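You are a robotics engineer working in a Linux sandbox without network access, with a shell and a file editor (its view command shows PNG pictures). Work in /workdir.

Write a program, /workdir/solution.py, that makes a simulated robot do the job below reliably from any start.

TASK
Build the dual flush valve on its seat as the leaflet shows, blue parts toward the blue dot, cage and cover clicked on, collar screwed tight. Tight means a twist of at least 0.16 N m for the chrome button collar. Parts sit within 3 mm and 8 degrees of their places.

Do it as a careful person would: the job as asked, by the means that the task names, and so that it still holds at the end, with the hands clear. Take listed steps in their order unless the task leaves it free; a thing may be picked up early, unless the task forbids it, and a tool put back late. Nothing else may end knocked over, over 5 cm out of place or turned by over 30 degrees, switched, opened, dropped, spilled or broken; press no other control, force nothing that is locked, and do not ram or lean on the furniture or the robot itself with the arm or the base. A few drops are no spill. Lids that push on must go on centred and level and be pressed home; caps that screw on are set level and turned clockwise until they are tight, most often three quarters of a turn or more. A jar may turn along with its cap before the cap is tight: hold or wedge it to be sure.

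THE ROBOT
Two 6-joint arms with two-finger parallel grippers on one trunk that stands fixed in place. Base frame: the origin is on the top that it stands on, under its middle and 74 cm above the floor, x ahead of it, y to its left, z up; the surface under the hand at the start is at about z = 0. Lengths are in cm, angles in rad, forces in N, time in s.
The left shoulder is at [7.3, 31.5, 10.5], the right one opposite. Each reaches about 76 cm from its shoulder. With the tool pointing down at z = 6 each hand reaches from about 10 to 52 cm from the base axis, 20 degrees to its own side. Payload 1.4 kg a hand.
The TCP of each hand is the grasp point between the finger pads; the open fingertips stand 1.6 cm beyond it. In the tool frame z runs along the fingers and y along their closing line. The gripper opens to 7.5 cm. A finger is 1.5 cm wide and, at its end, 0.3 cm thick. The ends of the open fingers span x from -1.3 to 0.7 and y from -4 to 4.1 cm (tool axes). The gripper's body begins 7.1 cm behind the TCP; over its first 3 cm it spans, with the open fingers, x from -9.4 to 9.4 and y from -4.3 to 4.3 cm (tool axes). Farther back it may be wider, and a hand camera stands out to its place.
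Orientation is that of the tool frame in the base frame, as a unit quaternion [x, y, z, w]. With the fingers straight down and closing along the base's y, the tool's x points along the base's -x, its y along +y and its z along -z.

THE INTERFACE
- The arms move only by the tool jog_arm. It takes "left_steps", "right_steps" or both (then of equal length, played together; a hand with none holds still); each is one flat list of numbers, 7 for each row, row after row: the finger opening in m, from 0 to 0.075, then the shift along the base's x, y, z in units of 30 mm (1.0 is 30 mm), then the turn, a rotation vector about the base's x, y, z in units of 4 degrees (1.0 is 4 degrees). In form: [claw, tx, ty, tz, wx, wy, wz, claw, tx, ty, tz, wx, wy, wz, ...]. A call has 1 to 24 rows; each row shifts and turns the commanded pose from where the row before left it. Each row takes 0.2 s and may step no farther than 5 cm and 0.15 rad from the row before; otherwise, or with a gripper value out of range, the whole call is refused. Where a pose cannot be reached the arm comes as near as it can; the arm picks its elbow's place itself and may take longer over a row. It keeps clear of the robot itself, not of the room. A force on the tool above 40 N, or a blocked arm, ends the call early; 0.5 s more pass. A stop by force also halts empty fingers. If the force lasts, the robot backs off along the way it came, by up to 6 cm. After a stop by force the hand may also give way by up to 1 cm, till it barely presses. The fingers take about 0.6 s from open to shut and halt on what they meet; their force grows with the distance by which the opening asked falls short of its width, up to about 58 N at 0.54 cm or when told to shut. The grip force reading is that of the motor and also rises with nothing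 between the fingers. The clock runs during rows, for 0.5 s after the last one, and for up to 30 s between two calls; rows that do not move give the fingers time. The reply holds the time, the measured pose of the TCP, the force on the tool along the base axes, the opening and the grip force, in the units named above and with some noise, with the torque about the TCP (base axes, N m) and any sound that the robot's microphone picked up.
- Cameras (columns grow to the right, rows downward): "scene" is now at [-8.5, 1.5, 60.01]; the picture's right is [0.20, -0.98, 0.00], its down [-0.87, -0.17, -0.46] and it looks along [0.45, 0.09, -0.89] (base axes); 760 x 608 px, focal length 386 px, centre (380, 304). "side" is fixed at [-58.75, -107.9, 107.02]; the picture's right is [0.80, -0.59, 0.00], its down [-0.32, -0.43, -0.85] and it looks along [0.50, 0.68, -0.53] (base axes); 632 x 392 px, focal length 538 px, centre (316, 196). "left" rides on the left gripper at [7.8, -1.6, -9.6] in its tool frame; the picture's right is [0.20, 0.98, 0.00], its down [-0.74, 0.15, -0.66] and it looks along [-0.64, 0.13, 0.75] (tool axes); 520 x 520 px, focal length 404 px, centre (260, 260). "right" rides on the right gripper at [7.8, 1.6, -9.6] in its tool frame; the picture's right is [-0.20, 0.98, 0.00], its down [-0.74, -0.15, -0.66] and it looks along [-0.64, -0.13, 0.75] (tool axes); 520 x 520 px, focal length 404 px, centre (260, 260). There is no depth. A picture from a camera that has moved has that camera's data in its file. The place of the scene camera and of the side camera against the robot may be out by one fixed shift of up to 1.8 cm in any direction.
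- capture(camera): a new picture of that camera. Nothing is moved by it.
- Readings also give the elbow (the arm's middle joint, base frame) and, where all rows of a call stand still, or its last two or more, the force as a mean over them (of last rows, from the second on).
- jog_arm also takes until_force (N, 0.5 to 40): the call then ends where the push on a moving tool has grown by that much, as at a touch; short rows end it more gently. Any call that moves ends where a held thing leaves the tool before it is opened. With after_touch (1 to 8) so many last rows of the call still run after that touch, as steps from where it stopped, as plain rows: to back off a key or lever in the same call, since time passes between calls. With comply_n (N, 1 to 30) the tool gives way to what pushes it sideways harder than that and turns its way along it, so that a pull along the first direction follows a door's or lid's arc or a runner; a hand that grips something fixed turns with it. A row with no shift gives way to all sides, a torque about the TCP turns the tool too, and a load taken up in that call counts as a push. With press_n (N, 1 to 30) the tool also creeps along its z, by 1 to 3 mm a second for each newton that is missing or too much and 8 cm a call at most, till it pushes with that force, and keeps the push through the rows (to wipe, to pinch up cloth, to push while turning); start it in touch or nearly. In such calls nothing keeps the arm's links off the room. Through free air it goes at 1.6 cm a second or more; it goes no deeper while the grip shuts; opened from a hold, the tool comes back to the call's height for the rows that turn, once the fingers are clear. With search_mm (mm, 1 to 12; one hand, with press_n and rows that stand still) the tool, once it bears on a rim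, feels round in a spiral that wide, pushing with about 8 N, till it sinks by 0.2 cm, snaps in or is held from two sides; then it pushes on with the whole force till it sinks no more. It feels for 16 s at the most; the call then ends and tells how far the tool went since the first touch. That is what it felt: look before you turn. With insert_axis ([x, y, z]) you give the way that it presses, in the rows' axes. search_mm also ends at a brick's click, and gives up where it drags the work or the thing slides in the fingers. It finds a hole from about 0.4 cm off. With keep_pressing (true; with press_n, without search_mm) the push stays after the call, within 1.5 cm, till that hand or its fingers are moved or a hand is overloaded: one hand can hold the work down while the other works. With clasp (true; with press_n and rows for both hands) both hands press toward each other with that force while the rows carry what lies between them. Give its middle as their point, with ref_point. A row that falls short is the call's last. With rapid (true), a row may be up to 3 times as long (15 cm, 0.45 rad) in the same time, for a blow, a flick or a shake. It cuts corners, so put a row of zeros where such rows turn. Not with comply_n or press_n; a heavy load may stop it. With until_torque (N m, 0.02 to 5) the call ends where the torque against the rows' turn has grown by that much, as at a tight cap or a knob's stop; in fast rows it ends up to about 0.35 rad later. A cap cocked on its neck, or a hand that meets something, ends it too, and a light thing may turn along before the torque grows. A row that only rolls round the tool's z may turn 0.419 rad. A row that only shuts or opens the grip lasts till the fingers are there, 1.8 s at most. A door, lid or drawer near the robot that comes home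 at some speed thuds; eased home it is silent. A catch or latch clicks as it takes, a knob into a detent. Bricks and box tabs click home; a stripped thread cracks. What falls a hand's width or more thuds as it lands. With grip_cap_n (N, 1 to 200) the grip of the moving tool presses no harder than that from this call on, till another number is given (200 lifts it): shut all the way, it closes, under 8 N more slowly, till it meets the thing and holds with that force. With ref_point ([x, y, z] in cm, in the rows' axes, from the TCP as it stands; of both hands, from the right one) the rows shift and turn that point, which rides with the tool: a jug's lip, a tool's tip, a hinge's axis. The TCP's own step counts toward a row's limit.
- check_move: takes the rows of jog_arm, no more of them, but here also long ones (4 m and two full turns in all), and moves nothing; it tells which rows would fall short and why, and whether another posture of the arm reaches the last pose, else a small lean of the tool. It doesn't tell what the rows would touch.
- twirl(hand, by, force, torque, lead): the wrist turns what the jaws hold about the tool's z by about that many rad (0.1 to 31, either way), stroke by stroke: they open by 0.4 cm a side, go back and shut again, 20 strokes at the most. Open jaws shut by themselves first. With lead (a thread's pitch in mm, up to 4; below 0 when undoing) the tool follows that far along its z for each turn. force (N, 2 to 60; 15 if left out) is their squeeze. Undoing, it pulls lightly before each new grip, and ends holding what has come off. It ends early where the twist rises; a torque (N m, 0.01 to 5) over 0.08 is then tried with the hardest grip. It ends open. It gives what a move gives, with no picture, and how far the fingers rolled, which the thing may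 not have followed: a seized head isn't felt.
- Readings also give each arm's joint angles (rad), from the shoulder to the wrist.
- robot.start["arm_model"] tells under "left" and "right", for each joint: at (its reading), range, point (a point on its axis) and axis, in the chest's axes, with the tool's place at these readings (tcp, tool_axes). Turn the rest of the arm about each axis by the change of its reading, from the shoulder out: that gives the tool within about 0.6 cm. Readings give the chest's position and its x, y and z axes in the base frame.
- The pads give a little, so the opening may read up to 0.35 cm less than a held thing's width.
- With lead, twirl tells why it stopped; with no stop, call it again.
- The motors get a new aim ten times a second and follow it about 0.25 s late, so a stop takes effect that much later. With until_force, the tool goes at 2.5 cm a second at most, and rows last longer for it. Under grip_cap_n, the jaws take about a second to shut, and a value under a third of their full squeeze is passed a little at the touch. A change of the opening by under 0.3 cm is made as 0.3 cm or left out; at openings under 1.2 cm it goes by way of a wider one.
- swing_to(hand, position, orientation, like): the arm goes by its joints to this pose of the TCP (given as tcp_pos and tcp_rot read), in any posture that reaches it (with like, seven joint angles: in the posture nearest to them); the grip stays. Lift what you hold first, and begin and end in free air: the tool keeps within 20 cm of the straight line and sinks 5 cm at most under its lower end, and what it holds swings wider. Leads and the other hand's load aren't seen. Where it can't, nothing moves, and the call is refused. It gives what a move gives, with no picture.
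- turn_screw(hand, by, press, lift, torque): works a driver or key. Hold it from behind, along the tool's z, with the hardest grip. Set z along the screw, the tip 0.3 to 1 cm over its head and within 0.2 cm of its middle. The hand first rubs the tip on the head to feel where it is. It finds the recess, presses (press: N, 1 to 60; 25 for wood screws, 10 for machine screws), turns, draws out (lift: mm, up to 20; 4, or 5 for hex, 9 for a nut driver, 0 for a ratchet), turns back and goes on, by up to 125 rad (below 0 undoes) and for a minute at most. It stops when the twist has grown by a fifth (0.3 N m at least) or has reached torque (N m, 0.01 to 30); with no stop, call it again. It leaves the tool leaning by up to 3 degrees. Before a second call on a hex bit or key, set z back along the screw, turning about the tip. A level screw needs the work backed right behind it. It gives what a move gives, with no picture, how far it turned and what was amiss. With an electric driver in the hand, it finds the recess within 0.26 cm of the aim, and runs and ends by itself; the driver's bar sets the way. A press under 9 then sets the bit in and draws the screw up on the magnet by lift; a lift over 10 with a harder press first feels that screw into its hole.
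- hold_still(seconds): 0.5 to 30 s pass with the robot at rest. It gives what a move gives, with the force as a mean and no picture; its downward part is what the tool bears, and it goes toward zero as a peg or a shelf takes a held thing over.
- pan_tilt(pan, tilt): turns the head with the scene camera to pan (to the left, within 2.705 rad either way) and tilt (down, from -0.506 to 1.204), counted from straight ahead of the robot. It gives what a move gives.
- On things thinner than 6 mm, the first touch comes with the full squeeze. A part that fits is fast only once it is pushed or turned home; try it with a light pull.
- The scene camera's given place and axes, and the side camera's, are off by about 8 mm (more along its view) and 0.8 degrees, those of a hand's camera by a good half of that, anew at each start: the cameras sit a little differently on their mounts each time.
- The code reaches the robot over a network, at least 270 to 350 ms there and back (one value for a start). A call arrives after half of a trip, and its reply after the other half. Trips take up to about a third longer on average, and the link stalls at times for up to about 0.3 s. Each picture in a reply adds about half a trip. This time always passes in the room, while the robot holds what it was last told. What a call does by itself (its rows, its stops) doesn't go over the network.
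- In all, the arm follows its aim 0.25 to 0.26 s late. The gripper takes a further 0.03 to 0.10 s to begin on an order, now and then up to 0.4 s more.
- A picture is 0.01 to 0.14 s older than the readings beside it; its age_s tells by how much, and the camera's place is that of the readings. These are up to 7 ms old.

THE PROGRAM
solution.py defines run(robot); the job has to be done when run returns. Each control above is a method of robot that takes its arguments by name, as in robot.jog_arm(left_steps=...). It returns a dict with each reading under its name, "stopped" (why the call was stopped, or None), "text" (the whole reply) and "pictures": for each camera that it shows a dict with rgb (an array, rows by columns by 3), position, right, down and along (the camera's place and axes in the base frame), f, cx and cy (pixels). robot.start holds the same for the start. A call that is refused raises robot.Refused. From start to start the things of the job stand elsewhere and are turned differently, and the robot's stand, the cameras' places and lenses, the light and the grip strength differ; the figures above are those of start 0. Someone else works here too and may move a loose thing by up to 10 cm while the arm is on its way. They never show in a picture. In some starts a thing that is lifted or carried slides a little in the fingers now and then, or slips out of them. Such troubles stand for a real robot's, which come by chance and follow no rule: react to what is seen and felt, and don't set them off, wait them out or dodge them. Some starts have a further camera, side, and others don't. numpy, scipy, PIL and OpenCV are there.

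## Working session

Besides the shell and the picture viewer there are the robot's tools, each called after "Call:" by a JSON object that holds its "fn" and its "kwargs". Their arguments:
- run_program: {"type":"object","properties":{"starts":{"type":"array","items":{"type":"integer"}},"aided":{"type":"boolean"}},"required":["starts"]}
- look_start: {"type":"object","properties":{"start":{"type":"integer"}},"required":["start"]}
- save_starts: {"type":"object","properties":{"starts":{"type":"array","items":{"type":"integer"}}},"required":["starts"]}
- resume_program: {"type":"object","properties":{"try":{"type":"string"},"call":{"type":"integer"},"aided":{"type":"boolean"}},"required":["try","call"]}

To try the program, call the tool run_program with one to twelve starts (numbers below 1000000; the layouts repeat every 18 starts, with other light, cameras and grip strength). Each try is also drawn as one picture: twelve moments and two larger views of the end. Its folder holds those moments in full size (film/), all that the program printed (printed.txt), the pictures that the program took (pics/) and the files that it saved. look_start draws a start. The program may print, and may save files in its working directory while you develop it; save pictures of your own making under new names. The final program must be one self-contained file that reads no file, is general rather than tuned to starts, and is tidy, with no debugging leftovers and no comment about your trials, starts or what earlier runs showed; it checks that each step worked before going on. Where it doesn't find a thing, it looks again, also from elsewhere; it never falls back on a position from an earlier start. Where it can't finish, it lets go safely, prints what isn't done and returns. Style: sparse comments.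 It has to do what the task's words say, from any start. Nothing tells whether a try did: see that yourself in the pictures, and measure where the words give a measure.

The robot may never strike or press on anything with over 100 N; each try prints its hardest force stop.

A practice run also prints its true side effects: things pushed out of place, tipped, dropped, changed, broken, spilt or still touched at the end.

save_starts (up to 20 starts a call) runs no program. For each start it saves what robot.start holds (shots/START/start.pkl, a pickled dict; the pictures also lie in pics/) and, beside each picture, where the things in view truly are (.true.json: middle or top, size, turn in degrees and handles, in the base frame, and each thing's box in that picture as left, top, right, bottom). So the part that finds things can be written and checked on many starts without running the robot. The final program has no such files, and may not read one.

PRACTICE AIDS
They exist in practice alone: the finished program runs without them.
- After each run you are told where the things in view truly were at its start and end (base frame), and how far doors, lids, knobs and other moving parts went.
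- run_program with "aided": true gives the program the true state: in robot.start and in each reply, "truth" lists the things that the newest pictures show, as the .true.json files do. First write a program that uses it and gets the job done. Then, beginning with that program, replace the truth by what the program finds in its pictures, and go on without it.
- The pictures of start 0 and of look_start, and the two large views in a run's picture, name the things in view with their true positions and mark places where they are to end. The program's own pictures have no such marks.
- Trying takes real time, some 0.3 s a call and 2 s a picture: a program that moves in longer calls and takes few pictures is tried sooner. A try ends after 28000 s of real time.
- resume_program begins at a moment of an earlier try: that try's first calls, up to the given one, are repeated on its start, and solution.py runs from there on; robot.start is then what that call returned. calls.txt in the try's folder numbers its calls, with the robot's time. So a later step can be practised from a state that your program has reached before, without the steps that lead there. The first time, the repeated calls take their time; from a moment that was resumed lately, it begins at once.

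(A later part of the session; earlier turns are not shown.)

```bash
cd /workdir && cat src/c_parts.py src/f_find.py
```

```text
def ring(material, inner, outer, height, bevel=0.0, mouth=0.0):
    """A ring with bevelled outer corners and a bevelled bore."""
    profile = [(inner + mouth, 0), (outer - bevel, 0), (outer, bevel), (outer, height - bevel), (outer - bevel, height),
               (inner + mouth, height), (inner, height - mouth), (inner, mouth), (inner + mouth, 0)]
    return Shape().turned(material, [p for p, before in zip(profile, [None] + profile) if p != before])


def seat_shape():
    s = Shape().box(WOOD, -8.2, 8.2, -5.2, 5.2, 0, 1.2).turned(WHITE, [(3.9, 1.2), (3.9, 2.4), (0, 2.4)])
    s.turned(WHITE, [(2.95, 2.4), (2.95, 2.65), (2.8, 2.8), (2.6, 2.8), (2.45, 2.65), (2.45, 2.4)])
    s.disc(BLACK, (0, 0), 1.17, 2.4)
    for a in (-1, 1):
        s.box(WHITE, 3 * a, 6.2 * a, -1.28, 1.28, 1.2, 2.398).disc(BLUE if a > 0 else GREEN, (7.2 * a, 0), 0.68, 1.2)
        for b in (-1, 1):
            s.box(WHITE, 4.4 * a, 6 * a, 0.85 * b, 1.28 * b, 2.4, 2.95).disc(STEEL, (7.5 * a, 4.5 * b), 0.33, 1.2)
    return s.done(0.4)


def stand_shape():
    s = Shape().box(WOOD, -4.2, 4.2, -1.8, 1.8, 0, 0.6)
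    for a in (-1, 1):
        s.turned(WOOD, [(0.7, 0.6), (0.7, 2), (0.4, 2), (0.4, 0.6)], (2.1 * a, 0))
        for b in (-1, 1):
            s.disc(STEEL, (3.5 * a, 1.1 * b), 0.33, 0.6)
    return s.done(0.25)


def nest_shape():
    s = Shape().box(WOOD, -2.5, 2.5, -2.5, 2.5, 0, 0.6)
    return s.turned(WOOD, [(1.7, 0.6), (1.7, 1.3), (1.1, 1.3), (1.1, 0.6)]).done()


def leaflet_shape():
    foot = [(-9.65, -21, 0), (9.65, -21, 0), (9.65, 21, 0), (-9.65, 21, 0)]
    return Shape().block(WHITE, foot, [(5.5, -21, 26.4), (5.8, -21, 26.4), (5.8, 21, 26.4), (5.5, 21, 26.4)]).done(1)


def tube_shape():
    return Shape().turned(GREY, [(0.78, 0), (1, 0), (1, 0.7), (2.1, 0.7), (2.1, 1), (2, 1.1), (1.09, 1.1), (1.09, 7.7),
                                 (0.99, 7.8), (0.78, 7.8), (0.78, 0)]).done()


def cage_shape():
    s = ring(WHITE, 3.02, 3.5, 0.9).turned(WHITE, [(2.58, 3.4), (2.8, 3.4), (2.8, 8.8), (2.58, 8.8), (2.58, 3.4)])
    for a in (-1, 1):
        s.box(WHITE, 3.3 * a, 6 * a, -0.78, 0.78, 0.002, 0.898)
        s.turned(BLUE if a > 0 else GREEN, [(0.7, 0.9), (0.7, 2.96), (0.3, 2.96), (0.3, 10.3), (0.2, 10.4), (0, 10.4)],
                 (5 * a, 0))
    for k in range(4):
        ends = [[(r0, -0.5, z), (r1, -0.5, z), (r1, 0.5, z), (r0, 0.5, z)] for r0, r1, z in ((3.05, 3.47, 0.8), (2.48, 2.9, 3.7))]
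        s.block(WHITE, *(np.array(ends) @ rz(PI / 4 + k * PI / 2).T))
    return s.done(0.35)


def cover_shape():
    s = Shape().turned(GREY, [(0, 0), (2.8, 0), (2.8, 0.8), (2.7, 0.9), (2.4, 0.9), (2.4, 2.15), (2.25, 2.3), (2.08, 2.3),
                              (2.08, 0.8), (0, 0.8)])
    for a in (-1, 1):
        s.turned(GREY, [(0.64, 0.8), (0.64, 2.4), (0.45, 2.4), (0.33, 2.28), (0.33, 0.8)], (a, 0))
        s.box(GREY, 2.6 * a, 4.55 * a, -0.6, 0.6, 0.002, 0.818)
        s.turned(GREY, [(0.32, 0), (0.8, 0), (0.8, 0.82), (0.32, 0.82), (0.32, 0)], (5 * a, 0))
    return s.done(0.25)


def collar_shape():
    return Shape().turned(CHROME, [(2.5, 0), (2.85, 0), (2.85, 1.5), (2.8, 1.5), (2.8, 3.25), (2.65, 3.4), (2.25, 3.4),
                                   (2.13, 3.28), (2.13, 1.4), (2.5, 1.4), (2.5, 0)]).done()


def rod_shape(colour):
    return Shape().turned(colour, [(0, 0), (0.22, 0), (0.29, 0.08), (0.29, 3.72), (0.22, 3.8), (0, 3.8)]).done(0.2)


def button_shape(colour):
    a = np.linspace(-1, 1, 13) * np.arccos(0.08 / 2.045)
    s = Shape().prism(WHITE, 2.045 * np.c_[np.cos(a), np.sin(a)], 1.2, 2.2).disc(colour, (1.03, 0), 0.58, 2.2)
    half = [(1.96, 0.56), (1.68, 1.17), (1, 1.78), (0.08, 1.6)]
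    s.prism(WHITE, [(x, -y) for x, y in half[::-1]] + [(2.04, 0)] + half, 0, 1.2)
    return s.turned(GREY, [(0, -0.004), (0.4, -0.004)], (1, 0)).done(0.25)


@lru_cache(maxsize=None)
def jaws_shape(width):
    """Both fingers, in tool axes."""
    levels = [(1.6, -0.3, 0.28), (1.2, -0.8, 0.38), (-1.02, -2.96, 0.76), (-3.33, -4.95, 1.71), (-5.12, -8.15, 2.45)]
    s = Shape()
    for side in (-1, 1):
        sections = [[(x, side * (y + width / 2), z) for x, y in ((0.72, lean), (far, lean), (far, back), (0.72, back))]
                    for z, far, back in levels for lean in [0.053 * (1.6 - z) - 0.04]]
        for a, b in zip(sections, sections[1:]):
            s.block(FINGER, a, b)
    return s.done(0.25)


class Thing(Body):
    """Something on the table; T is where it is believed to be, give or take doubt, or None.

    turns: how many turns about its axis look alike (0: all). lies: how else than upright it may rest.
    """

    def __init__(self, name, shape, colour, turns, lies=()):
        super().__init__(shape, None)
        self.name, self.colour, self.turns, self.doubt = name, colour, turns, 0.0
        self.rests = []
        for R in (np.eye(3), *lies):
            middle = R @ shape.middle
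            self.rests.append(pose(R, (-middle[0], -middle[1], -(shape.points @ R[2]).min())))
        self.odds, self.not_at = [1.0] + [0.7] * len(lies), []
        self.spins = pose(rz(np.arange(turns or 24) * 2 * PI / (turns or 24)))
        self.flip = None

    def alike(self):
        """The turns that leave it looking the same."""
        return self.spins if self.flip is None else np.concatenate([self.spins, self.flip @ self.spins])

    def spun_like(self, T, like):
        """T turned, as far as that leaves the thing looking the same, to be nearest to like."""
        if self.flip is not None and T[:3, 2] @ like[:3, 2] < 0:
            T = T @ self.flip
        M = T[:3, :3].T @ like[:3, :3]
        angle = np.arctan2(M[1, 0] - M[0, 1], M[0, 0] + M[1, 1])
        return T @ pose(rz(angle - (wrap(angle, 2 * PI / self.turns) if self.turns else 0)))

    def at_rest(self, T):
        """The pose in which it comes to rest if it is let go at T."""
        poses = T @ self.alike()
        _, i, k = min((norm(P[2, :3] - R[2, :3]), i, k) for i, P in enumerate(poses) for k, R in enumerate(self.rests))
        M = poses[i, :3, :3] @ self.rests[k][:3, :3].T
        yaw = np.arctan2(M[1, 0] - M[0, 1], M[0, 0] + M[1, 1])
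        return pose(rz(yaw), move(T, self.shape.middle) * [1, 1, 0]) @ self.rests[k]


class Part(Thing):
    """A part of the valve.

    It belongs at goal in the frame of base. It is clear of the valve from clear above there, and its close fit begins
    at entry. The jaws take it where it is this far across (None: all of it), at one of the heights holds and with the
    force squeeze; rims are more widths and heights to take it by when it has fallen. It has clicked on by the time that
    it is pressed with push.
    """

    def __init__(self, name, shape, colour, turns, lies, base, goal, entry, across, holds, squeeze, clear=0.0, push=0.0):
        super().__init__(name, shape, colour, turns, lies)
        self.base, self.goal, self.entry, self.clear, self.push = base, goal, entry, max(entry, clear), push
        self.across, self.holds, self.squeeze, self.rims = across, holds, squeeze, []
        self.fitted, self.searches, self.failed, self.last_seen, self.twin = False, 0, [], None, None
        self.firm = bool(push) or name == "collar"

    def widths(self, G):
        """How wide the part is between the jaws, for tool poses G in its frame."""
        if self.across:
            return np.full(G.shape[:-2], self.across)
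        return np.ptp(G[..., :3, 1] @ self.shape.points.T, axis=-1).round(1)

    def pinch(self, heading):
        """Where level jaws that close across heading meet the part: the middle, and how far the two places are staggered."""
        if self.across:
            return 0.0, 0.0, 0.0
        points = self.shape.points[self.shape.points[:, 2] >= 0] @ rz(heading)
        low, high = (points[s * points[:, 1] > (s * points[:, 1]).max() - 0.02].mean(0) for s in (-1, 1))
        return *(rz(heading) @ (low + high) / 2)[:2], abs(high[0] - low[0])

    def lose(self, near, fell=False):
        """Forgets where the part is; after a fall it may lie any way up."""
        self.T, self.last_seen, self.fitted = None, near, False
        if fell:
            self.odds, self.not_at = [1.0] * len(self.rests), []

    def miss(self):
        """Notes that the part is not to be had where it was thought to be."""
        self.not_at.append(self.middle())
        self.lose(self.middle())

    def beside(self):
        """Whether it has to go in beside its twin."""
        return bool(self.twin and self.twin.fitted)

    def home(self):
        return self.base.T @ self.goal

    def over_home(self, T):
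        """Whether at T it is on its way into its place."""
        return norm(move(inv(self.home()), T[:3, 3])[:2]) < 2

    def off_home(self):
        """How far it is from its place, where 1 is as far as will do."""
        slack = 1.15 if self.beside() else 2 if self.twin else 1
        middle = shift(*self.shape.middle)
        off = gap(self.spun_like(self.home(), self.T) @ middle, self.T @ middle)
        note("result", part=self, off=off)
        return max(norm(off[:2]) / (0.28 * slack), abs(off[2]) / 0.22, norm(off[3:]) / (7 * DEG * slack))

    def accept(self):
        """Counts it as fitted."""
        self.T, self.doubt, self.fitted = self.home() if self.twin else self.spun_like(self.T, self.home()), 0.0, True

    def misses_by(self, T, goal):
        """About how far sideways the part's rim at T is from where it is at goal, after sinking."""
        d = gap(T, goal)
        return norm(np.r_[d[:2], 2.5 * d[3:5], 0.7 * self.shape.radius * d[5] * (self.turns > 0)])


def valve_parts(seat):
    """The parts in the leaflet's order; the seat's x axis points to the blue dot."""
    side, over = [rx(PI / 2)], [rx(PI)]
    washer = Part("washer", ring(RED, 1.1, 2.4, 1.0, 0.1, 0.1).done(), RED, 0, [], seat, shift(z=2.4), 0.55, 4.8, [0.85], 8)
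    tube = Part("lift tube", tube_shape(), GREY, 0, [rx(98.5 * DEG)], washer, shift(z=0.3), 0.7, 2.18, [6.6, 4.0], 20)
    cage = Part("cage", cage_shape(), WHITE, 1, [rx(-95 * DEG), rx(95 * DEG)], seat, shift(z=2.4), 0.55, 5.6, [7.8, 6.8, 5.4, 4.5],
                45, clear=8.1, push=38)
    cage.odds = [0.95, 1.0, 0.9]
    floats = [Part(f"{name} float", ring(colour, 0.34, r, h, 0.2, 0.15).done(0.25), colour, 0, side, cage, shift(x, 0, 2.96),
                   7.44, 2 * r, [h - 0.9, h / 2], 15) for name, colour, r, h, x in (("blue", BLUE, 1.8, 4.2, 5), ("green", GREEN, 1.5, 2.6, -5))]
    cover = Part("cover", cover_shape(), GREY, 2, over + [rx(107 * DEG)], cage, shift(z=8.8), 1.6, 4.8, [1.7], 45, push=38)
    colours = (("blue", BLUE, 0), ("green", GREEN, PI))
    rods = [Part(f"{name} push rod", rod_shape(colour), colour, 0, side, cover, pose(rz(yaw)) @ shift(1, 0, 0.87), 1.55, 0.58,
                 [3.5, 1.9], 15) for name, colour, yaw in colours]
    collar = Part("collar", collar_shape(), CHROME, 0, side + over, cover, shift(z=0.9), 1.4, 5.6, [2.4], 25, clear=3.8)
    buttons = [Part(f"{name} button", button_shape(colour), WHITE, 1, over + [ry(PI / 2), ry(-PI / 2)], cover,
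                    pose(rz(yaw), (0, 0, 3.47)), 1.2, None, [1.9], 20, clear=2.2) for name, colour, yaw in colours]
    for button, twin in (buttons, buttons[::-1]):
        button.twin, button.rims = twin, [(None, 0.5)]
    tube.rims, cover.rims, collar.rims = [(2.18, 2.6)], [(5.6, 0.4)], [(5.7, 0.75)]
    for part in (washer, *floats, *rods):
        part.flip = pose(rx(PI), 2 * part.shape.middle)
    return [washer, tube, cage, *floats, cover, *rods, collar, *buttons]
# ---------------------------------------------------------------- finding things

RIVAL = {BLUE: GREEN, GREEN: BLUE}


def likeness(c, material, level=0.0):
    """How well tints c go with a face of this material; level runs from -1 (upright) to 1 (facing up)."""
    want = TINT[material]
    d = np.linalg.norm(c[..., :2] - want[:2], axis=-1) / (0.07 + 0.36 * norm(want[:2]))
    light = c[..., 2] - want[2] - 0.28 * level
    if material == TABLE:
        light = np.maximum(light, 0) * 1.1
    elif material == WOOD:
        d, light = d * 1.6, light * 1.3
    elif material == CHROME:
        d, light = (d * 0.7, np.minimum(light, 0) * 1.5) if level > 0 else (d * 0.5, np.maximum(light + 0.1, 0) * 1.2)
    return 1 / (1 + (d * d + (light / 0.42) ** 2) ** 2)


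def table_mask(view, bodies):
    """The pixels that show the table and neither the robot nor one of the bodies."""
    c = tint(cv2.resize(view.smooth, None, fx=0.25, fy=0.25, interpolation=cv2.INTER_AREA)) - view.bias
    px = np.stack(np.meshgrid(np.arange(c.shape[1]), np.arange(c.shape[0])), -1) * 4 + 1.5
    ground = view.ground(px)
    near = (np.abs(ground[..., :2] - (30, 0)) < (50, 110)).all(-1)
    brown = cv2.erode(((likeness(c, TABLE) > 0.8) & near).astype(np.uint8), np.ones((3, 3)))
    _, labels, stats, _ = cv2.connectedComponentsWithStats(brown)
    large = np.isin(labels, 1 + np.flatnonzero(stats[1:, 4] > 150))
    mask = np.zeros(c.shape[:2], np.uint8) if view.arm is None else near.astype(np.uint8)
    if large.any():
        cv2.fillConvexPoly(mask, cv2.convexHull(np.argwhere(large)[:, ::-1].astype(np.int32)), 1)
    taken = cast(view.scenery(bodies), view.T[:3, 3], view.rays(px.reshape(-1, 2)))[3] >= 0
    taken = (taken | view.hidden(ground.reshape(-1, 3))).reshape(mask.shape) | (px[..., 1] > view.size[1])
    mask[cv2.dilate(taken.astype(np.uint8), cv2.getStructuringElement(cv2.MORPH_CROSS, (3, 3))) > 0] = 0
    return cv2.resize(mask, view.rgb.shape[1::-1], interpolation=cv2.INTER_NEAREST) > 0


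def blobs(view, mask, thing):
    """Middles and sizes (in pixels) of patches in the thing's colour that are large enough to be it."""
    c = tint(view.smooth) - view.bias
    colour = WHITE if thing.colour == CHROME else thing.colour
    like = np.maximum(likeness(c, colour, 1), likeness(c, colour, -0.5))
    patch = like > (np.maximum(0.6, likeness(c, TABLE) + 0.2) if colour == WOOD else 0.5)
    count, _, stats, middles = cv2.connectedComponentsWithStats(
        cv2.morphologyEx((patch & mask).astype(np.uint8), cv2.MORPH_CLOSE, np.ones((3, 3))))
    found = []
    for (x, y, w, h, area), middle in zip(stats[1:], middles[1:]):
        scale = view.f / norm(view.ground(middle, 1.0) - view.T[:3, 3])
        least = 0.012 if thing.colour == CHROME else 0.06
        if area > max(5, least * (thing.shape.radius * scale) ** 2) and max(w, h) < 24 * scale:
            found.append((area / scale ** 2, np.array([x + w / 2, y + h / 2]), max(w, h) / 2))
    return [b[1:] for b in sorted(found, key=lambda b: -b[0])[:14]]


def colour_matches(view, mask, thing, rest, middle, size):
    """Poses of the thing, resting near a patch, with how well the picture's colours bear each out."""
    height = move(rest, thing.shape.middle)[2]
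    spot = view.ground(middle, height)
    scale = view.f / ((spot - view.T[:3, 3]) @ view.T[:3, 2])
    radius = thing.shape.radius * scale
    step = max(1.0, radius / 18)
    n = int(1.2 * radius / step) + 4
    m = n + int((abs(size - 0.8 * radius) + 0.3 * radius) / step) + 2
    small, wide = (middle + step * np.stack(np.meshgrid(g, g), -1) for g in (np.arange(-n, n + 1), np.arange(-m, m + 1)))
    c = tint(view.sample(wide)) - view.bias
    clear = cv2.remap(mask.astype(np.uint8), wide.astype(np.float32), None, cv2.INTER_NEAREST) > 0
    maps, found = {}, []

    def mean_likeness(where, material, level):
        if (material, level) not in maps:
            maps[material, level] = np.where(clear, likeness(c, material, level), 0.4).astype(np.float32)
        return cv2.matchTemplate(maps[material, level], where.astype(np.float32), cv2.TM_CCORR) / where.sum()

    upright = abs(rest[2, 2]) > 0.99
    count = (1 if thing.turns == 0 else 24 // thing.turns) if upright else 24
    rays = view.rays(small.reshape(-1, 2))
    for yaw in np.arange(count) * 15 * DEG:
        T = pose(rz(yaw), spot * [1, 1, 0]) @ rest
        _, material, normal, owner = (a.reshape(small.shape[:2] + a.shape[1:]) for a in cast([Body(thing.shape, T)], view.T[:3, 3], rays))
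        inside = (owner >= 0).astype(np.uint8)
        around = cv2.dilate(inside, np.ones((7, 7))) > cv2.dilate(inside, np.ones((3, 3)))
        faces = [(around, TABLE, 0)] + [((inside > 0) & (material == k) & ((normal[..., 2] > 0.45) == (level > 0)), k, level)
                                        for k in np.unique(material[inside > 0]) for level in (-1, 1)]
        faces = [(np.sqrt(face[0].sum()) * (2.5 if face[1] in (BLUE, GREEN) else 1), mean_likeness(*face))
                 for face in faces if face[0].sum() > 3]
        score = np.exp(sum(w * np.log(0.1 + 0.9 * np.maximum(s, 0)) for w, s in faces) / sum(w for w, _ in faces))
        row, column = np.unravel_index(score.argmax(), score.shape)
        found.append((score[row, column], pose(rz(yaw), view.ground(wide[row + n, column + n], height) * [1, 1, 0]) @ rest))
    return found


def on_table(thing, rest, view):
    """The belief that the thing rests on the table, which a hand's camera may see a little too high or aslant."""
    give = 0.01 if view.arm is None else 0.4
    roll = 8 if abs(rest[1, 2]) > 0.9 else 2 * give
    return Tie(thing, spread((2, 2, give), (2 * give, roll, 15)), handle=inv(rest) @ shift(*move(rest, thing.shape.middle)))


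def find(view, thing, bodies, near=None):
    """Poses on the table where the picture may show the thing, each after its score, the best first."""
    mask = table_mask(view, bodies)
    matches, found = [], []
    for middle, size in blobs(view, mask, thing):
        if near is None or norm((view.ground(middle, 1.0) - near)[:2]) < 16:
            for rest, odds in zip(thing.rests, thing.odds):
                best = sorted(colour_matches(view, mask, thing, rest, middle, size), key=lambda m: -m[0])[:2]
                matches += [(score * odds, T, rest, odds) for score, T in best]
    for score, T, rest, odds in sorted(matches, key=lambda m: -m[0])[:7]:
        body = Body(thing.shape, T)
        px = max(3.0, 0.45 * view.f / norm(body.middle() - view.T[:3, 3]))
        edges, _ = fit([(view, body)], bodies + [body], [body], [on_table(body, rest, view)], (px, px / 2 + 1.5, 2))
        colour, in_sight = colour_support(view, body, bodies)
        score = max(score, np.sqrt(score * 0.9 * odds * colour))
        found.append((score * np.sqrt(edges[0].support()[0] * min(in_sight / 0.6, 1)), body.T))
    return sorted(found, key=lambda m: -m[0])


def colour_support(view, body, bodies):
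    """How well the picture's colours go with the body, and the share of it that is in sight; 0 if blue and green are swapped."""
    corners = view.project(move(body.T, body.shape.points))
    px = np.stack(np.meshgrid(*np.linspace(corners.min(0), corners.max(0), 36).T), -1).reshape(-1, 2)
    eye, rays = view.T[:3, 3], view.rays(px)
    dist, material, normal, owner = cast([body], eye, rays)
    seen = (owner == 0) & view.inside(px) & ~view.hidden(eye + rays * dist[:, None])
    seen &= cast(view.scenery([b for b in bodies if b is not body]), eye, rays)[0] > dist - 0.05
    if seen.sum() < 5:
        return 0.0, 0.0
    c = tint(view.sample(px)) - view.bias
    scores, weights = [], []
    for k in np.unique(material[seen]):
        face = c[seen & (material == k)]
        own, swapped = (np.max([likeness(face, m, level) for level in (-2, -1, 0, 1)], 0).mean() for m in (k, RIVAL.get(k, k)))
        if len(face) > 8 and swapped > own + 0.4:
            return 0.0, 0.0
        scores.append(own)
        weights.append(np.sqrt(len(face)) * (2.5 if k in (BLUE, GREEN) else 1))
    return float(np.exp(np.average(np.log(0.1 + 0.9 * np.array(scores)), weights=weights))), seen.sum() / (owner == 0).sum()


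def track(views, shape, T, bodies, give, reach, handle=None):
    """The pose near T, within about give, that fits the pictures best, after its score."""
    body = Body(shape, T)
    bodies = bodies + [body]
    tie = Tie(body, give, handle=handle)
    shift_body(views[0], body, bodies, reach)
    edges, _ = fit([(view, body) for view in views], bodies, [body], [tie], (min(reach, 9), 5, 2.5))
    return score_of(edges, bodies), body.T


def support_of(edges):
    shares, amounts = np.array([e.support() for e in edges]).T
    return float(shares @ amounts / (amounts.sum() + 1e-6))


def score_of(edges, bodies):
    """How well the pictures' edges and colours bear out a fitted body."""
    shares, amounts = np.array([e.support() for e in edges]).T
    colours = np.array([colour_support(e.view, e.body, bodies)[0] for e in edges])
    return float(0.9 * (colours * np.sqrt(shares)) @ amounts / (amounts.sum() + 1e-6))


def tilts(step):
    """Turns that point the z axis in all directions, about step apart."""
    leans = np.linspace(0, PI, int(PI / step) + 1)
    return np.array([rz(heading) @ ry(lean) @ rz(-heading) for lean in leans
                     for heading in np.linspace(0, 2 * PI, int(2 * PI * np.sin(lean) / step) + 1, endpoint=False)])


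@lru_cache(maxsize=None)
def skin(shape):
    """Points spread over the outside of a shape, from its middle, with their normals and materials."""
    random, found = np.random.default_rng(0), []
    for eye in 40 * tilts(40 * DEG)[:, :, 2]:
        rays = unit(random.uniform(-shape.radius, shape.radius, (400, 3)) - eye)
        dist, material, normal, owner = cast([Body(shape, shift(*-shape.middle))], eye, rays)
        found.append(np.c_[eye + rays * dist[:, None], normal, material][owner == 0])
    found = random.permutation(np.vstack(found))[:240]
    return found[:, :3], found[:, 3:6], found[:, 6].astype(int)


class Oddness:
    """For each material, how much better it would explain the colours of a picture than the known bodies do."""

    def __init__(self, view, bodies):
        px = np.stack(np.meshgrid(*(np.arange(1, n, 2) for n in view.size)), -1)
        eye, rays = view.T[:3, 3], view.rays(px.reshape(-1, 2))
        dist, material, _, _ = cast(view.scenery(bodies), eye, rays)
        dist[view.hidden(eye + rays * np.minimum(dist, 45)[:, None])] = 0
        c, material = tint(view.sample(px)) - view.bias, material.reshape(px.shape[:2])
        like = np.log(0.15 + np.array([np.max([likeness(c, m, level) for level in (-2, -1, 0, 1)], 0) for m in range(len(TINT))]))
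        known = np.max([like[m] - 9 + 9 * cv2.dilate(np.uint8(material == m), np.ones((3, 3))) for m in np.unique(material)], 0)
        self.view, self.gains, self.depth = view, like - known, dist.reshape(material.shape)

    def at(self, P, materials):
        px = self.view.project(P)
        column, row = np.moveaxis(np.clip(px // 2, 0, np.array(self.depth.shape[::-1]) - 1).astype(int), -1, 0)
        shown = self.view.inside(px) & (np.linalg.norm(P - self.view.T[:3, 3], axis=-1) < self.depth[row, column] + 0.4)
        return self.gains[materials, row, column] * shown


def stray_poses(views, thing, bodies, centre):
    """Poses around centre, at any height and any way up, in which the thing would explain odd colours."""
    maps, (points, normals, materials), radius = [Oddness(view, bodies) for view in views], skin(thing.shape), thing.shape.radius
    spots = centre + np.stack(np.meshgrid(*[np.arange(-13, 13.1, 0.8)] * 2, np.arange(0.3, 19, 0.8)), -1).reshape(-1, 3)
    cloud = points[:40] * np.linspace(0.1, 0.8, 40)[:, None]
    odd = sum(np.sqrt(np.maximum(m.at(spots[:, None] + cloud, materials[:40]), 0).mean(1)) for m in maps)
    spins = rz(np.arange(0, 2 * PI / thing.turns, 24 * DEG)) if thing.turns else np.eye(3)[None]
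    turns = (tilts((29 if thing.turns else 15) * DEG)[:, None] @ spins).reshape(-1, 3, 3)
    around = np.stack(np.meshgrid(*[np.arange(-2, 3) * max(0.15 * radius, 0.35)] * 3), -1).reshape(-1, 3)
    poses = []
    for _ in range(3):
        spot, found = spots[odd.argmax()], []
        odd[np.linalg.norm(spots - spot, axis=1) < max(0.5 * radius, 1.6)] = 0
        for R in turns:
            P, total = spot + points @ R.T, 0.0
            for m in maps:
                facing = normals @ R.T @ unit(m.view.T[:3, 3] - spot)
                k = facing > 0.15
                total = total + m.at(P[k] + around[:, None], materials[k]) @ facing[k]
            total[P[:, 2].min() + around[:, 2] < -0.6] = -np.inf
            found.append((total.max(), pose(R, spot + around[total.argmax()]) @ shift(*-thing.shape.middle)))
        poses += sorted(found, key=lambda m: -m[0])[:8]
    return [T for _, T in sorted(poses, key=lambda m: -m[0])[:14]]


def streak(view, rod, T):
    """A score for a rod at T that is too thin for the picture to show its colour unmixed."""
    around = np.stack(np.meshgrid(*[np.arange(-2, 2.1, 0.5)] * 2), -1).reshape(-1, 2)
    px = view.project(move(T, np.outer(np.linspace(2, 3.5, 4), UP)))[:, None] + around
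    c = tint(view.sample(px))[..., :2] - view.bias[:2] - TINT[TABLE, :2]
    u, v = want = TINT[rod.colour, :2] - TINT[TABLE, :2]
    share = (c @ want - 0.5 * np.abs(c @ (v, -u))) / (want @ want)
    return min(3 * (share.max(1).mean() - 0.2), 0.56) * view.inside(px).all(), T


def find_leaflet(view, leaflet, bodies):
    """The leaflet's pose, from where its pale face meets the table."""
    c = tint(view.smooth) - view.bias
    face = cv2.GaussianBlur(likeness(c, WHITE, 0.3) - likeness(c, TABLE), (0, 0), 1.5)
    x, y, yaw = (g.ravel() for g in np.meshgrid(np.arange(42, 76, 0.7), np.arange(-45, 46, 1.0), np.arange(-24, 25, 2) * DEG))
    T = pose(rz(yaw), np.c_[x, y, 0 * x])
    along = np.linspace(-20, 20, 11)
    probes = ([(-9.2, a, 0.8) for a in along] + [(-9.65 + 0.58 * z, 20.2 * s, z) for z in (2, 5) for s in (-1, 1)],
              [(-10.8, a, 0) for a in along] + [(-9.65 + 0.58 * z, 22.2 * s, z) for z in (2, 5) for s in (-1, 1)])
    inner, outer = (np.clip(view.project(move(T, P)), 0, view.size - 1).astype(int) for P in probes)
    score = (face[inner[..., 1], inner[..., 0]] - face[outer[..., 1], outer[..., 0]]).mean(1) / 2
    body = Body(leaflet.shape, T[score.argmax()])
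    fit([(view, body)], bodies + [body], [body], [on_table(body, np.eye(4), view)], (5, 3))
    return score.max(), body.T


def outline_shift(view, body, bodies, reach):
    """The ray to the body's middle, and the ray to where the picture shows it, within reach pixels."""
    edges, px = Edges(view, body, bodies), view.project(body.middle())
    return view.rays(px), view.rays(px + (edges.best_shift(reach, 1.5)[0] if len(edges.local) > 8 else 0))


def turn_view(view, body, bodies, reach):
    believed, seen = outline_shift(view, body, bodies, reach)
    view.T = pose(turn_onto(seen, believed) @ view.T[:3, :3], view.T[:3, 3])


def shift_body(view, body, bodies, reach):
    believed, seen = outline_shift(view, body, bodies, reach)
    body.T = pose(p=(seen - believed) * norm(body.middle() - view.T[:3, 3])) @ body.T


def mount_from_fingers(views, jaws, given):
    """Where a hand's camera sits in its tool frame, from its pictures of the fingers."""
    fingers = Body(jaws, np.eye(4))

    def fitted(view, start, rough):
        view = copy(view)
        view.T, view.screens, view.balls = start, [], view.balls[:0]
        if rough:
            believed, seen = outline_shift(view, fingers, [fingers], 55)
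            view.T = pose(p=(believed - seen) * norm(start[:3, 3])) @ start
        tie = Tie(view, spread(0.8, 0.6), expected=given)
        edges, _ = fit([(view, fingers)], [fingers], [view], [tie], (20, 14, 9, 6, 4, 2.5)[3 - 3 * rough:], noise=2.0)
        return edges[0].support()[0], view.T

    depths = (0, 0.7, -0.7, 1.4, -1.4, 2.1, -2.1)
    starts = [fitted(views[k % len(views)], given @ shift(z=depth), True)[1] for k, depth in enumerate(2 * depths)]
    fits = max(([fitted(view, start, False) for view in views] for start in distinct(starts)), key=lambda f: sum(s for s, _ in f))
    return nudge(given, np.median([gap(given, T) for _, T in fits], 0))


def distinct(poses):
    return [T for k, T in enumerate(poses) if all(norm(gap(T, before)[:3]) > 0.15 for before in poses[:k])]
```

```bash
cd /workdir && cat src/k_job.py
```

```text
# ---------------------------------------------------------------- the job

class Job(Planner):
    """upset: the valve needs a look after a mishap at it. threaded: the collar must not be lifted any more."""

    upset = threaded = False

    def pick(self, part):
        """Takes the part; gives the step that says how to go on."""
        for _ in range(4):
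            step = self.plan(part) or self.make_room(part)
            arm, part.T = step.arm, step.T
            self.back_off(arm)
            arm.span, arm.opening = step.span, step.opening
            part.failed.append((arm, step.T @ step.G))
            self.go(arm, inverse(arm.side, step.T @ step.G @ shift(z=-LOOK)))
            self.inspect(self.hand_view(arm), part)
            moved = gap(step.T, part.T)
            if norm(moved[:3]) < 1.5 and norm(moved[3:]) < 10 * DEG:
                break
            part.failed.pop()
        else:
            raise Trouble(f"the {part.name} does not stay in one place")
        arm.reach(part.T @ step.G)
        if part in self.rods and abs(part.T[2, 2]) < 0.3:
            arm.sink(0.7, force=1.5)
        self.grasp(arm, part, step.G)
        self.lift(arm)
        return step

    def grasp(self, arm, part, G, slack=0.25):
        """Shuts the jaws on the part, and backs off if they close to the wrong width."""
        opening = arm.opening
        arm.jaws(0, part.squeeze)
        note("gripped", arm=arm)
        if not max(arm.span - (0.68 if part.name == "washer" else 0.45), 0.2) < arm.width < arm.span + slack:
            empty = arm.width < 0.2
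            arm.jaws(opening)
            arm.slide(arm.aimed @ shift(z=-LOOK))
            if empty and not self.other(arm).held:
                part.miss()
            raise Trouble(f"the jaws did not close on the {part.name}")
        part.searches = 0
        arm.held, arm.grip, arm.match = part, inv(arm.T) @ part.T, 1.0
        arm.grip[1, 3] -= move(arm.grip, move(G, (0, 0, 1.0)))[1]

    def make_room(self, part):
        """For a part that no usual grasp will take: measures it and its neighbours from close by and plans again."""
        view = self.close_view(part.middle())
        if view:
            self.inspect(view, part)
            for thing in self.standing(part, self.leaflet):
                if thing.doubt > 0.2 and norm(thing.middle() - part.middle()) < 14:
                    score, T = track([view], thing.shape, thing.T, self.standing(thing), spread((0.6, 0.6, 0.4), 4), 25)
                    if score > 0.4:
                        thing.T, thing.doubt = T, 0.1
        step = view and (self.plan(part) or self.rescue(part))
        if not step:
            part.miss()
            raise Trouble(f"no grasp brings the {part.name} to its place")
        return step

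    def hand_over(self, giver, _=None):
        """Passes the held part to the other hand, which fits it; puts it down elsewhere if that cannot be done."""
        part, taker = giver.held, self.other(giver)
        with suppress(Trouble):
            self.fit_held(giver, [self.hand_view(giver)])
        meeting = self.meeting(giver, part, inv(giver.grip), giver.span)
        if meeting is None:
            return self.put_away(giver)
        giving, taking, T, goal = meeting
        giver.grip, G = inv(giving) @ T, inv(T) @ taking
        self.park(taker)
        self.go(giver, inverse(giver.side, giving))
        taker.span = float(part.widths(G))
        taker.opening = opening_for(taker.span)
        self.go(taker, inverse(taker.side, taking @ shift(z=-LOOK)), meet=True)
        view = self.hand_view(taker)
        score, part.T = track([view], part.shape, giver.T @ giver.grip, self.standing(), spread(0.8, 5), 40)
        note("inspect", part=part, score=score, T=part.T, view=view, bodies=self.standing(), was=giver.T @ giver.grip)
        if score < 0.2:
            raise Trouble(f"the {part.name} is not to be seen in the other hand")
        taker.reach(part.T @ G)
        self.grasp(taker, part, G, slack=0.9)
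        giver.held = None
        giver.jaws(giver.span + 1.0)
        giver.slide(giver.aimed @ shift(z=-LOOK))
        self.park(giver)
        self.fit_part(taker, goal)

    def lift(self, arm):
        """Raises the held part a little, and far enough to draw it off the valve."""
        part, T = arm.held, arm.T @ arm.grip
        arm.rise(max(part.home()[2, 3] + part.clear + HOVER - T[2, 3], 0.5) if part.over_home(T) else 3.0)

    def set_down(self, arm, T):
        part = arm.held
        self.go(arm, inverse(arm.side, shift(z=3) @ T @ inv(arm.grip)))
        with suppress(Trouble):
            self.fit_held(arm, [self.hand_view(arm)])
        arm.slide(shift(z=2.8) @ T @ inv(arm.grip))
        arm.slide(shift(z=1.5) @ T @ inv(arm.grip), 0.5)
        arm.sink(2.6, force=2)
        part.failed = []
        note("set down", arm=arm, miss=gap(T, arm.T @ arm.grip))
        part.T, part.doubt = part.at_rest(arm.T @ arm.grip), 0.2
        arm.jaws(arm.span + 0.9)
        arm.held = None
        arm.slide(arm.aimed @ shift(z=-1))
        arm.opening = opening_for(arm.span)
        arm.slide(arm.aimed @ shift(z=1 - LOOK))

    def line_up(self, arm, watchers, home, height, within, approach=0.6 * UP):
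        """Holds the part over its home at about this height; gives the true height and the way down."""
        part = arm.held
        for attempt in range(6):
            local = self.sight_held(arm, watchers)
            goal = (part.spun_like(home, part.T) if part.turns == 0 else home) @ shift(z=height)
            note("hover", part=part, off=gap(goal, part.T))
            near = abs(part.T[2, 3] - goal[2, 3]) < 0.5
            if attempt and near and part.misses_by(part.T, goal) < within * (1.2 + 0.15 * attempt + 2 * (attempt > 3)):
                return move(inv(home), part.T[:3, 3])[2], -(local @ home)[:3, 2]
            arm.settle(local @ goal, within, approach)
        raise Trouble(f"the {part.name} cannot be lined up")

    def screw(self, arm, down):
        """Turns the collar clockwise, stroke by stroke, in a grip that slips before the cage can be levered off."""
        part, first = arm.held, arm.T
        axis, wide = pose(turn_onto(UP, -down), (first @ arm.grip)[:3, 3]), arm.span + 1.4

        def joints(angle, turned):
            return inverse(arm.side, axis @ pose(rz(angle)) @ shift(z=-PITCH * turned / (2 * PI)) @ inv(axis) @ first)

        def swing_back(angle):
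            arm.jaws(wide)
            arm.swing(list(joints(np.linspace(at, angle, 4)[1:], turned)))
            return angle

        arm.jaws(wide)
        arm.held, self.threaded = None, True
        self.park(self.other(arm))
        angles = np.arange(-90, 91, 3) * DEG
        q = joints(angles, 5 * PI)
        blocked = angles[(margin(q) < 0.08) | (self.room(arm, q, wide, [part], other=True) < 0.15)]
        low, high = blocked[blocked < 0].max(initial=-PI / 2) + 3 * DEG, blocked[blocked > 0].min(initial=PI / 2) - 3 * DEG
        at, turned, twists = 0.0, 0.0, []
        while len(twists) < 5:
            if turned > 10 * PI or high - low < 15 * DEG:
                raise Trouble("the collar does not turn tight")
            at = swing_back(high)
            arm.jaws(0, 10)
            while at > low + DEG and len(twists) < 5:
                arm.squeeze = 14 if twists else 10
                by = np.arange(1.5 * DEG, min(at - low + DEG, (7 if twists else 25) * DEG), 1.5 * DEG)
                arm.follow(joints(at - by, turned + by), force=3)
                at, turned = at - by[-1], turned + by[-1]
                twists = twists + [arm.torque[2]] if np.mean(twists[-2:] + [arm.torque[2]]) > 0.17 else []
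                note("turn", arm=arm, turned=round(turned / DEG), miss=gap(arm.aimed, arm.T))
            arm.target = arm.q
            arm.press(0)
        swing_back(0.0)

    def click(self, arm, needed):
        """Presses ever harder till this many catches are shut."""
        for force in (8, 14, 20, 26, 32, 37, 42):
            if self.robot.clicks < needed and may_press(arm.side, arm.target, force):
                arm.press(force)
                note("pressed", arm=arm, force=force, miss=gap(arm.aimed, arm.T))

    def insert(self, arm, goal, watchers):
        """Lowers the held part into its place till the fingers must let go; gives the height left and the way down."""
        part = arm.held
        home, hover, approach = part.base.T @ goal, part.entry + HOVER, 0.6 * UP
        if part.beside():
            # A lone button leans over its twin's place, so the twin comes in aslant and nudges it upright.
            hover, approach = part.entry + 0.35, home[:3, :3] @ (0.9, 0, 1.35)
            self.line_up(arm, watchers, pose(p=approach) @ home, hover, 0.2)
        elif part.clear > part.entry and not part.twin:
            height, down = self.line_up(arm, watchers, home, part.clear + HOVER, 0.15)
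            arm.sink(height - hover - 0.4, down)
        for attempt in range(3):
            height, down = self.line_up(arm, watchers, home, hover, 0.06, approach)
            release = self.release_height(arm, part.spun_like(home, part.T))
            enough = 1.0 if part.twin else max(release + 0.2, 0.75 if part.name == "collar" else 0.5)
            height -= arm.sink(height - release + 0.4 * (release == 0 or part.beside()), down)
            askew = 0.0
            if height > enough:
                arm.sink(1.0, down, force=5, search_mm=3)
            if height > enough or part.beside():
                self.sight_held(arm, watchers, SLIPS[:1])
                height = max(move(inv(home), part.T[:3, 3])[2], 0)
                askew = part.misses_by(part.T, part.spun_like(home, part.T) @ shift(z=height))
            note("sunk", arm=arm, height=round(float(height), 2), release=float(release), askew=round(askew, 2))
            if height < enough and askew < 0.6:
                return height, down
            arm.press(0)
            arm.rise(max(hover + approach[2] - height, 1.0))
        raise Trouble(f"the {part.name} does not go into its place")

    def fit_part(self, arm, goal):
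        part = arm.held
        home = part.base.T @ goal
        heights = np.r_[part.clear + HOVER + np.array([1.5, 0.8, 0]), part.clear / 2, 0]
        sweep = inverse(arm.side, home @ shift(z=heights) @ inv(arm.grip))
        sweep = sweep[(margin(sweep) > 0.08) | (np.arange(5) > 1)]
        self.upset = True
        self.go(arm, sweep[0])
        watchers = self.watch(arm, move(home, UP * (part.entry + part.clear) / 2.5), sweep)
        height, down = self.insert(arm, goal, watchers)
        part.T, part.doubt = home, 0.0
        if part.push:
            arm.held = None
            self.click(arm, self.catches() + 1)
        arm.press(0)
        if part.name == "collar":
            self.screw(arm, down)
            watchers = []
        self.let_go(arm)
        self.back_off(arm, max(part.entry + HOVER, 2.5) - height)
        self.verify([arm] + watchers, part)
        if part.beside():
            self.verify([arm] + watchers, part.twin)
        self.upset = False

    def let_go(self, arm):
        """Opens the jaws as wide as there is room for, so that they drag nothing along as they rise."""
        openings = np.minimum(arm.span + np.array([0.7, 1.1, 1.5, 2.0]), 7.5)
        rooms = np.array([self.room(arm, inverse(arm.side, shift(z=[0, 0.7, 1.5, 2.5]) @ arm.T), w).min() for w in openings])
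        arm.jaws(openings[np.minimum.accumulate(rooms) >= min(rooms[0] - 0.02, 0.25)].max())
        arm.held = None

    def catches(self):
        return sum(part.fitted and part.push > 0 for part in self.parts)

    def tap(self, arm, part, local):
        """Pushes the high side of a part that has stuck on its way down with the shut fingertips."""
        top = move(local @ part.T, part.shape.points[part.shape.points[:, 2] > part.shape.points[:, 2].max() - 0.02])
        high, lookout = top[top[:, 2].argmax()], arm.aimed
        spot = high + (top.mean(0) - high) * min(0.5 / norm(top.mean(0) - high), 1)
        tool = pose(lookout[:3, :3], spot) @ shift(-0.2, 0, -1.6)
        above = shift(z=max(lookout[2, 3] - tool[2, 3], 2.0)) @ tool
        if self.room(arm, inverse(arm.side, np.array([above, tool])), 0.0, [part], other=True).min() > -0.1:
            arm.slide(shift(z=above[2, 3] - lookout[2, 3]) @ lookout)
            arm.jaws(0, 20)
            arm.slide(above, 0.7, free=True)
            arm.run_in(shift(z=0.6) @ tool, 0.6 * UP)
            arm.sink(2.8, force=4)
            note("tapped", arm=arm, miss=gap(tool, arm.T))
            arm.press(0)
            arm.rise(above[2, 3] - arm.T[2, 3])
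            arm.jaws(opening_for(arm.span))
            arm.slide(lookout, free=True)

    def verify(self, arms, part):
        """Looks whether a part that was let go sits in its place, and taps it home if it has stuck."""
        part.fitted = False
        for attempt in range(3):
            seen, local = self.sight_placed(arms, part)
            if part.push and self.robot.clicks > self.catches() and (seen < 0.25 or part.off_home() > 1):
                part.T = part.spun_like(part.home(), part.T)
            elif seen < 0.25:
                part.lose(part.home()[:3, 3], fell=True)
                raise Trouble(f"the {part.name} is not on the valve")
            if part.off_home() < (0.45 if part.name == "washer" and attempt < 2 else 1):
                return part.accept()
            if attempt == 2 or part.firm:
                break
            self.tap(arms[0], part, local)
        raise Trouble(f"the {part.name} does not sit right")

    def review(self, part):
        """After a mishap at the valve: looks whether the part lies on it, and whether the unfastened parts are still in place."""
        arms = self.surround(move(self.seat.T, UP * max(0.6 * part.home()[2, 3], 3)))
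        if part.T is None or part.over_home(part.T):
            score, T = self.sight_stray(arms, part)
            if score > 0.36:
                part.T, part.doubt = part.spun_like(T, part.home()), 0.1
                if part.off_home() < 0.8 and part.name != "collar":
                    part.accept()
            elif part.T is not None:
                part.lose(part.middle(), fell=True)
        if part.T is not None and part.over_home(part.T) and part.firm:
            return
        for other in [p for p in self.parts if p.fitted and p is not part][::-1]:
            if other.firm:
                break
            if not any(p.fitted and p.base is other for p in self.parts):
                other.fitted = False
                if self.sight_placed(arms, other)[0] < 0.25:
                    other.lose(other.home()[:3, 3], fell=True)
                    return self.review(other)
                if other.off_home() < 1.3:
                    other.accept()

    def take_hold(self, part, push=0):
        """Shuts a hand on a part that is on the valve, fit to push it this hard; gives the arm."""
        G = grasps(part)[0]
        costs, spins = (np.array(a) for a in zip(*(self.goal_costs(arm, part, G, push) for arm in self.arms)))
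        a, g = np.unravel_index(costs.argmin(), costs.shape)
        arm, tool = self.arms[a], part.home() @ spins[a, g] @ G[g]
        self.back_off(arm)
        arm.span, arm.opening = part.across, part.across + 1.3
        self.go(arm, inverse(arm.side, shift(z=4) @ tool))
        view = self.valve_views([arm], part)[0][0]
        tool = arm.T @ arm.mount @ inv(view.T) @ tool
        arm.slide(tool, 0.5, free=True)
        arm.jaws(0, 10 + push)
        arm.target, arm.grip = arm.q, inv(G[g])
        return arm

    def click_again(self):
        """Takes the valve by its topmost firm part, stands it upright if it leans, and presses it down."""
        part = [p for p in self.parts if p.fitted and p.firm][-1]
        arm = self.take_hold(part, push=38)
        upright = part.spun_like(part.home(), arm.T @ arm.grip) @ inv(arm.grip)
        if norm(gap(arm.T, upright)[:2]) > 0.4:
            arm.slide(upright, 0.2)
        self.click(arm, self.catches())
        arm.press(0)
        self.let_go(arm)
        self.back_off(arm, 3)

    def tighten_again(self, collar):
        collar.T = collar.home()
        arm = self.take_hold(collar)
        arm.held = collar
        self.screw(arm, -UP)
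        self.let_go(arm)
        self.back_off(arm, 2.5)
        self.verify([arm], collar)

    def put_away(self, arm):
        """Sets the held part down on the table: at rest if the grip allows it, else as low as it will go."""
        part = arm.held
        poses = self.stops(part)[0]
        costs, spins = self.table_costs(arm, part, poses, inv(arm.grip)[None], False)
        for k in np.argsort(costs[:, 0])[:30]:
            cost, spin = self.table_costs(arm, part, poses[k:k + 1], inv(arm.grip)[None], True)
            if cost[0, 0] < np.inf:
                return self.set_down(arm, poses[k] @ spin[0, 0])
        heading, tilt = (g.ravel() * DEG for g in np.meshgrid(np.arange(0, 360, 20), np.arange(-30, 46, 15)))
        tools = tool_pose(poses[::len(poses) // 14 + 1, None, :3, 3] * [1, 1, 0], heading, tilt).reshape(-1, 4, 4)
        tools[:, 2, 3] = np.maximum(-move(tools @ arm.grip, part.shape.points)[..., 2].min(1), 2.2)
        q = inverse(arm.side, np.array([tools, shift(z=3) @ tools, tools @ shift(z=-LOOK)]))
        costs = strain(q).max(0) + move(tools @ arm.grip, part.shape.middle)[:, 2]
        costs[self.room(arm, q[0], opening_for(arm.span)) < 0.2] = np.inf
        if costs.min() == np.inf:
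            raise Trouble(f"no place to set the {part.name} down")
        self.set_down(arm, tools[costs.argmin()] @ arm.grip)
        part.lose(part.middle(), fell=True)

    def free_hands(self):
        """Backs both hands away from whatever they touch and empties them."""
        for arm in self.arms:
            for _ in range(3):
                try:
                    if arm.held:
                        self.lift(arm)
                        self.put_away(arm)
                    else:
                        arm.jaws(arm.opening or arm.width + 0.7)
                        self.back_off(arm)
                    break
                except MISHAPS as mishap:
                    print(f"While freeing the {arm.name} hand: {mishap}")
                    note("trouble", what=mishap)

    def persist(self, step, what, tries=8):
        """Repeats a step till it reports that it is done, starting afresh after each mishap."""
        for _ in range(4 * tries):
            try:
                if step():
                    return
            except MISHAPS as mishap:
                print(f"Trying again: {mishap}")
                note("trouble", what=mishap)
                self.free_hands()
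                tries -= 1
                if not tries:
                    break
        raise Trouble(f"gave up on {what}")

    def advance(self, last):
        """Takes the first part that is not fitted one step nearer to its place; tells whether all up to last are fitted."""
        due = self.parts[:self.parts.index(last) + 1]
        part = next((p for p in due if not p.fitted), last)
        if any(arm.held for arm in self.arms):
            raise Trouble("a hand is not free")
        if part.fitted:
            pass
        elif part.name == "collar" and self.threaded:
            self.tighten_again(part)
        elif self.upset:
            self.review(part)
            self.upset = False
        elif part.T is None:
            part.searches += 1
            near = self.seat.T[:3, 3] if part.last_seen is None else part.last_seen
            self.search([part], near, looks=6 if part.searches == 1 else 40, patience=6 * part.searches)
            if part.T is None:
                part.lose(part.last_seen, fell=True)
                self.upset = True
                raise Trouble(f"the {part.name} was not found")
        else:
            step = self.pick(part)
            getattr(self, step.then)(step.arm, step.goal)
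        for _ in range(2):
            if part.fitted and self.robot.clicks < self.catches():
                self.click_again()
        if part.fitted and part.push and self.robot.clicks < self.catches():
            raise Trouble(f"the {part.name} does not click on")
        return all(p.fitted for p in due)

    def withdraw(self):
        """Lowers and lets go of whatever is still held, and takes both hands away."""
        for arm in self.arms:
            if arm.held:
                arm.sink(30, force=2)
                arm.jaws(arm.span + 0.9)
                arm.held = None
                self.back_off(arm, 3)
        for arm in self.arms:
            self.park(arm)
        return True


def run(robot):
    job = Job(robot)
    try:
        job.persist(job.survey, "the survey of the table", 3)
        for part in job.parts:
            note("begin", job=job, part=part)
            job.persist(lambda: job.advance(part), f"the {part.name}")
        print("The valve is built" + (", but a catch may be open." if job.robot.clicks < job.catches() else "."))
    except Trouble as trouble:
        print(f"Stopped: {trouble}. Not fitted: {', '.join(p.name for p in job.parts if not p.fitted) or 'nothing'}.")
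    try:
        job.persist(job.withdraw, "parking the arms", 3)
    except Trouble as trouble:
        print(f"Stopped: {trouble}.")
```

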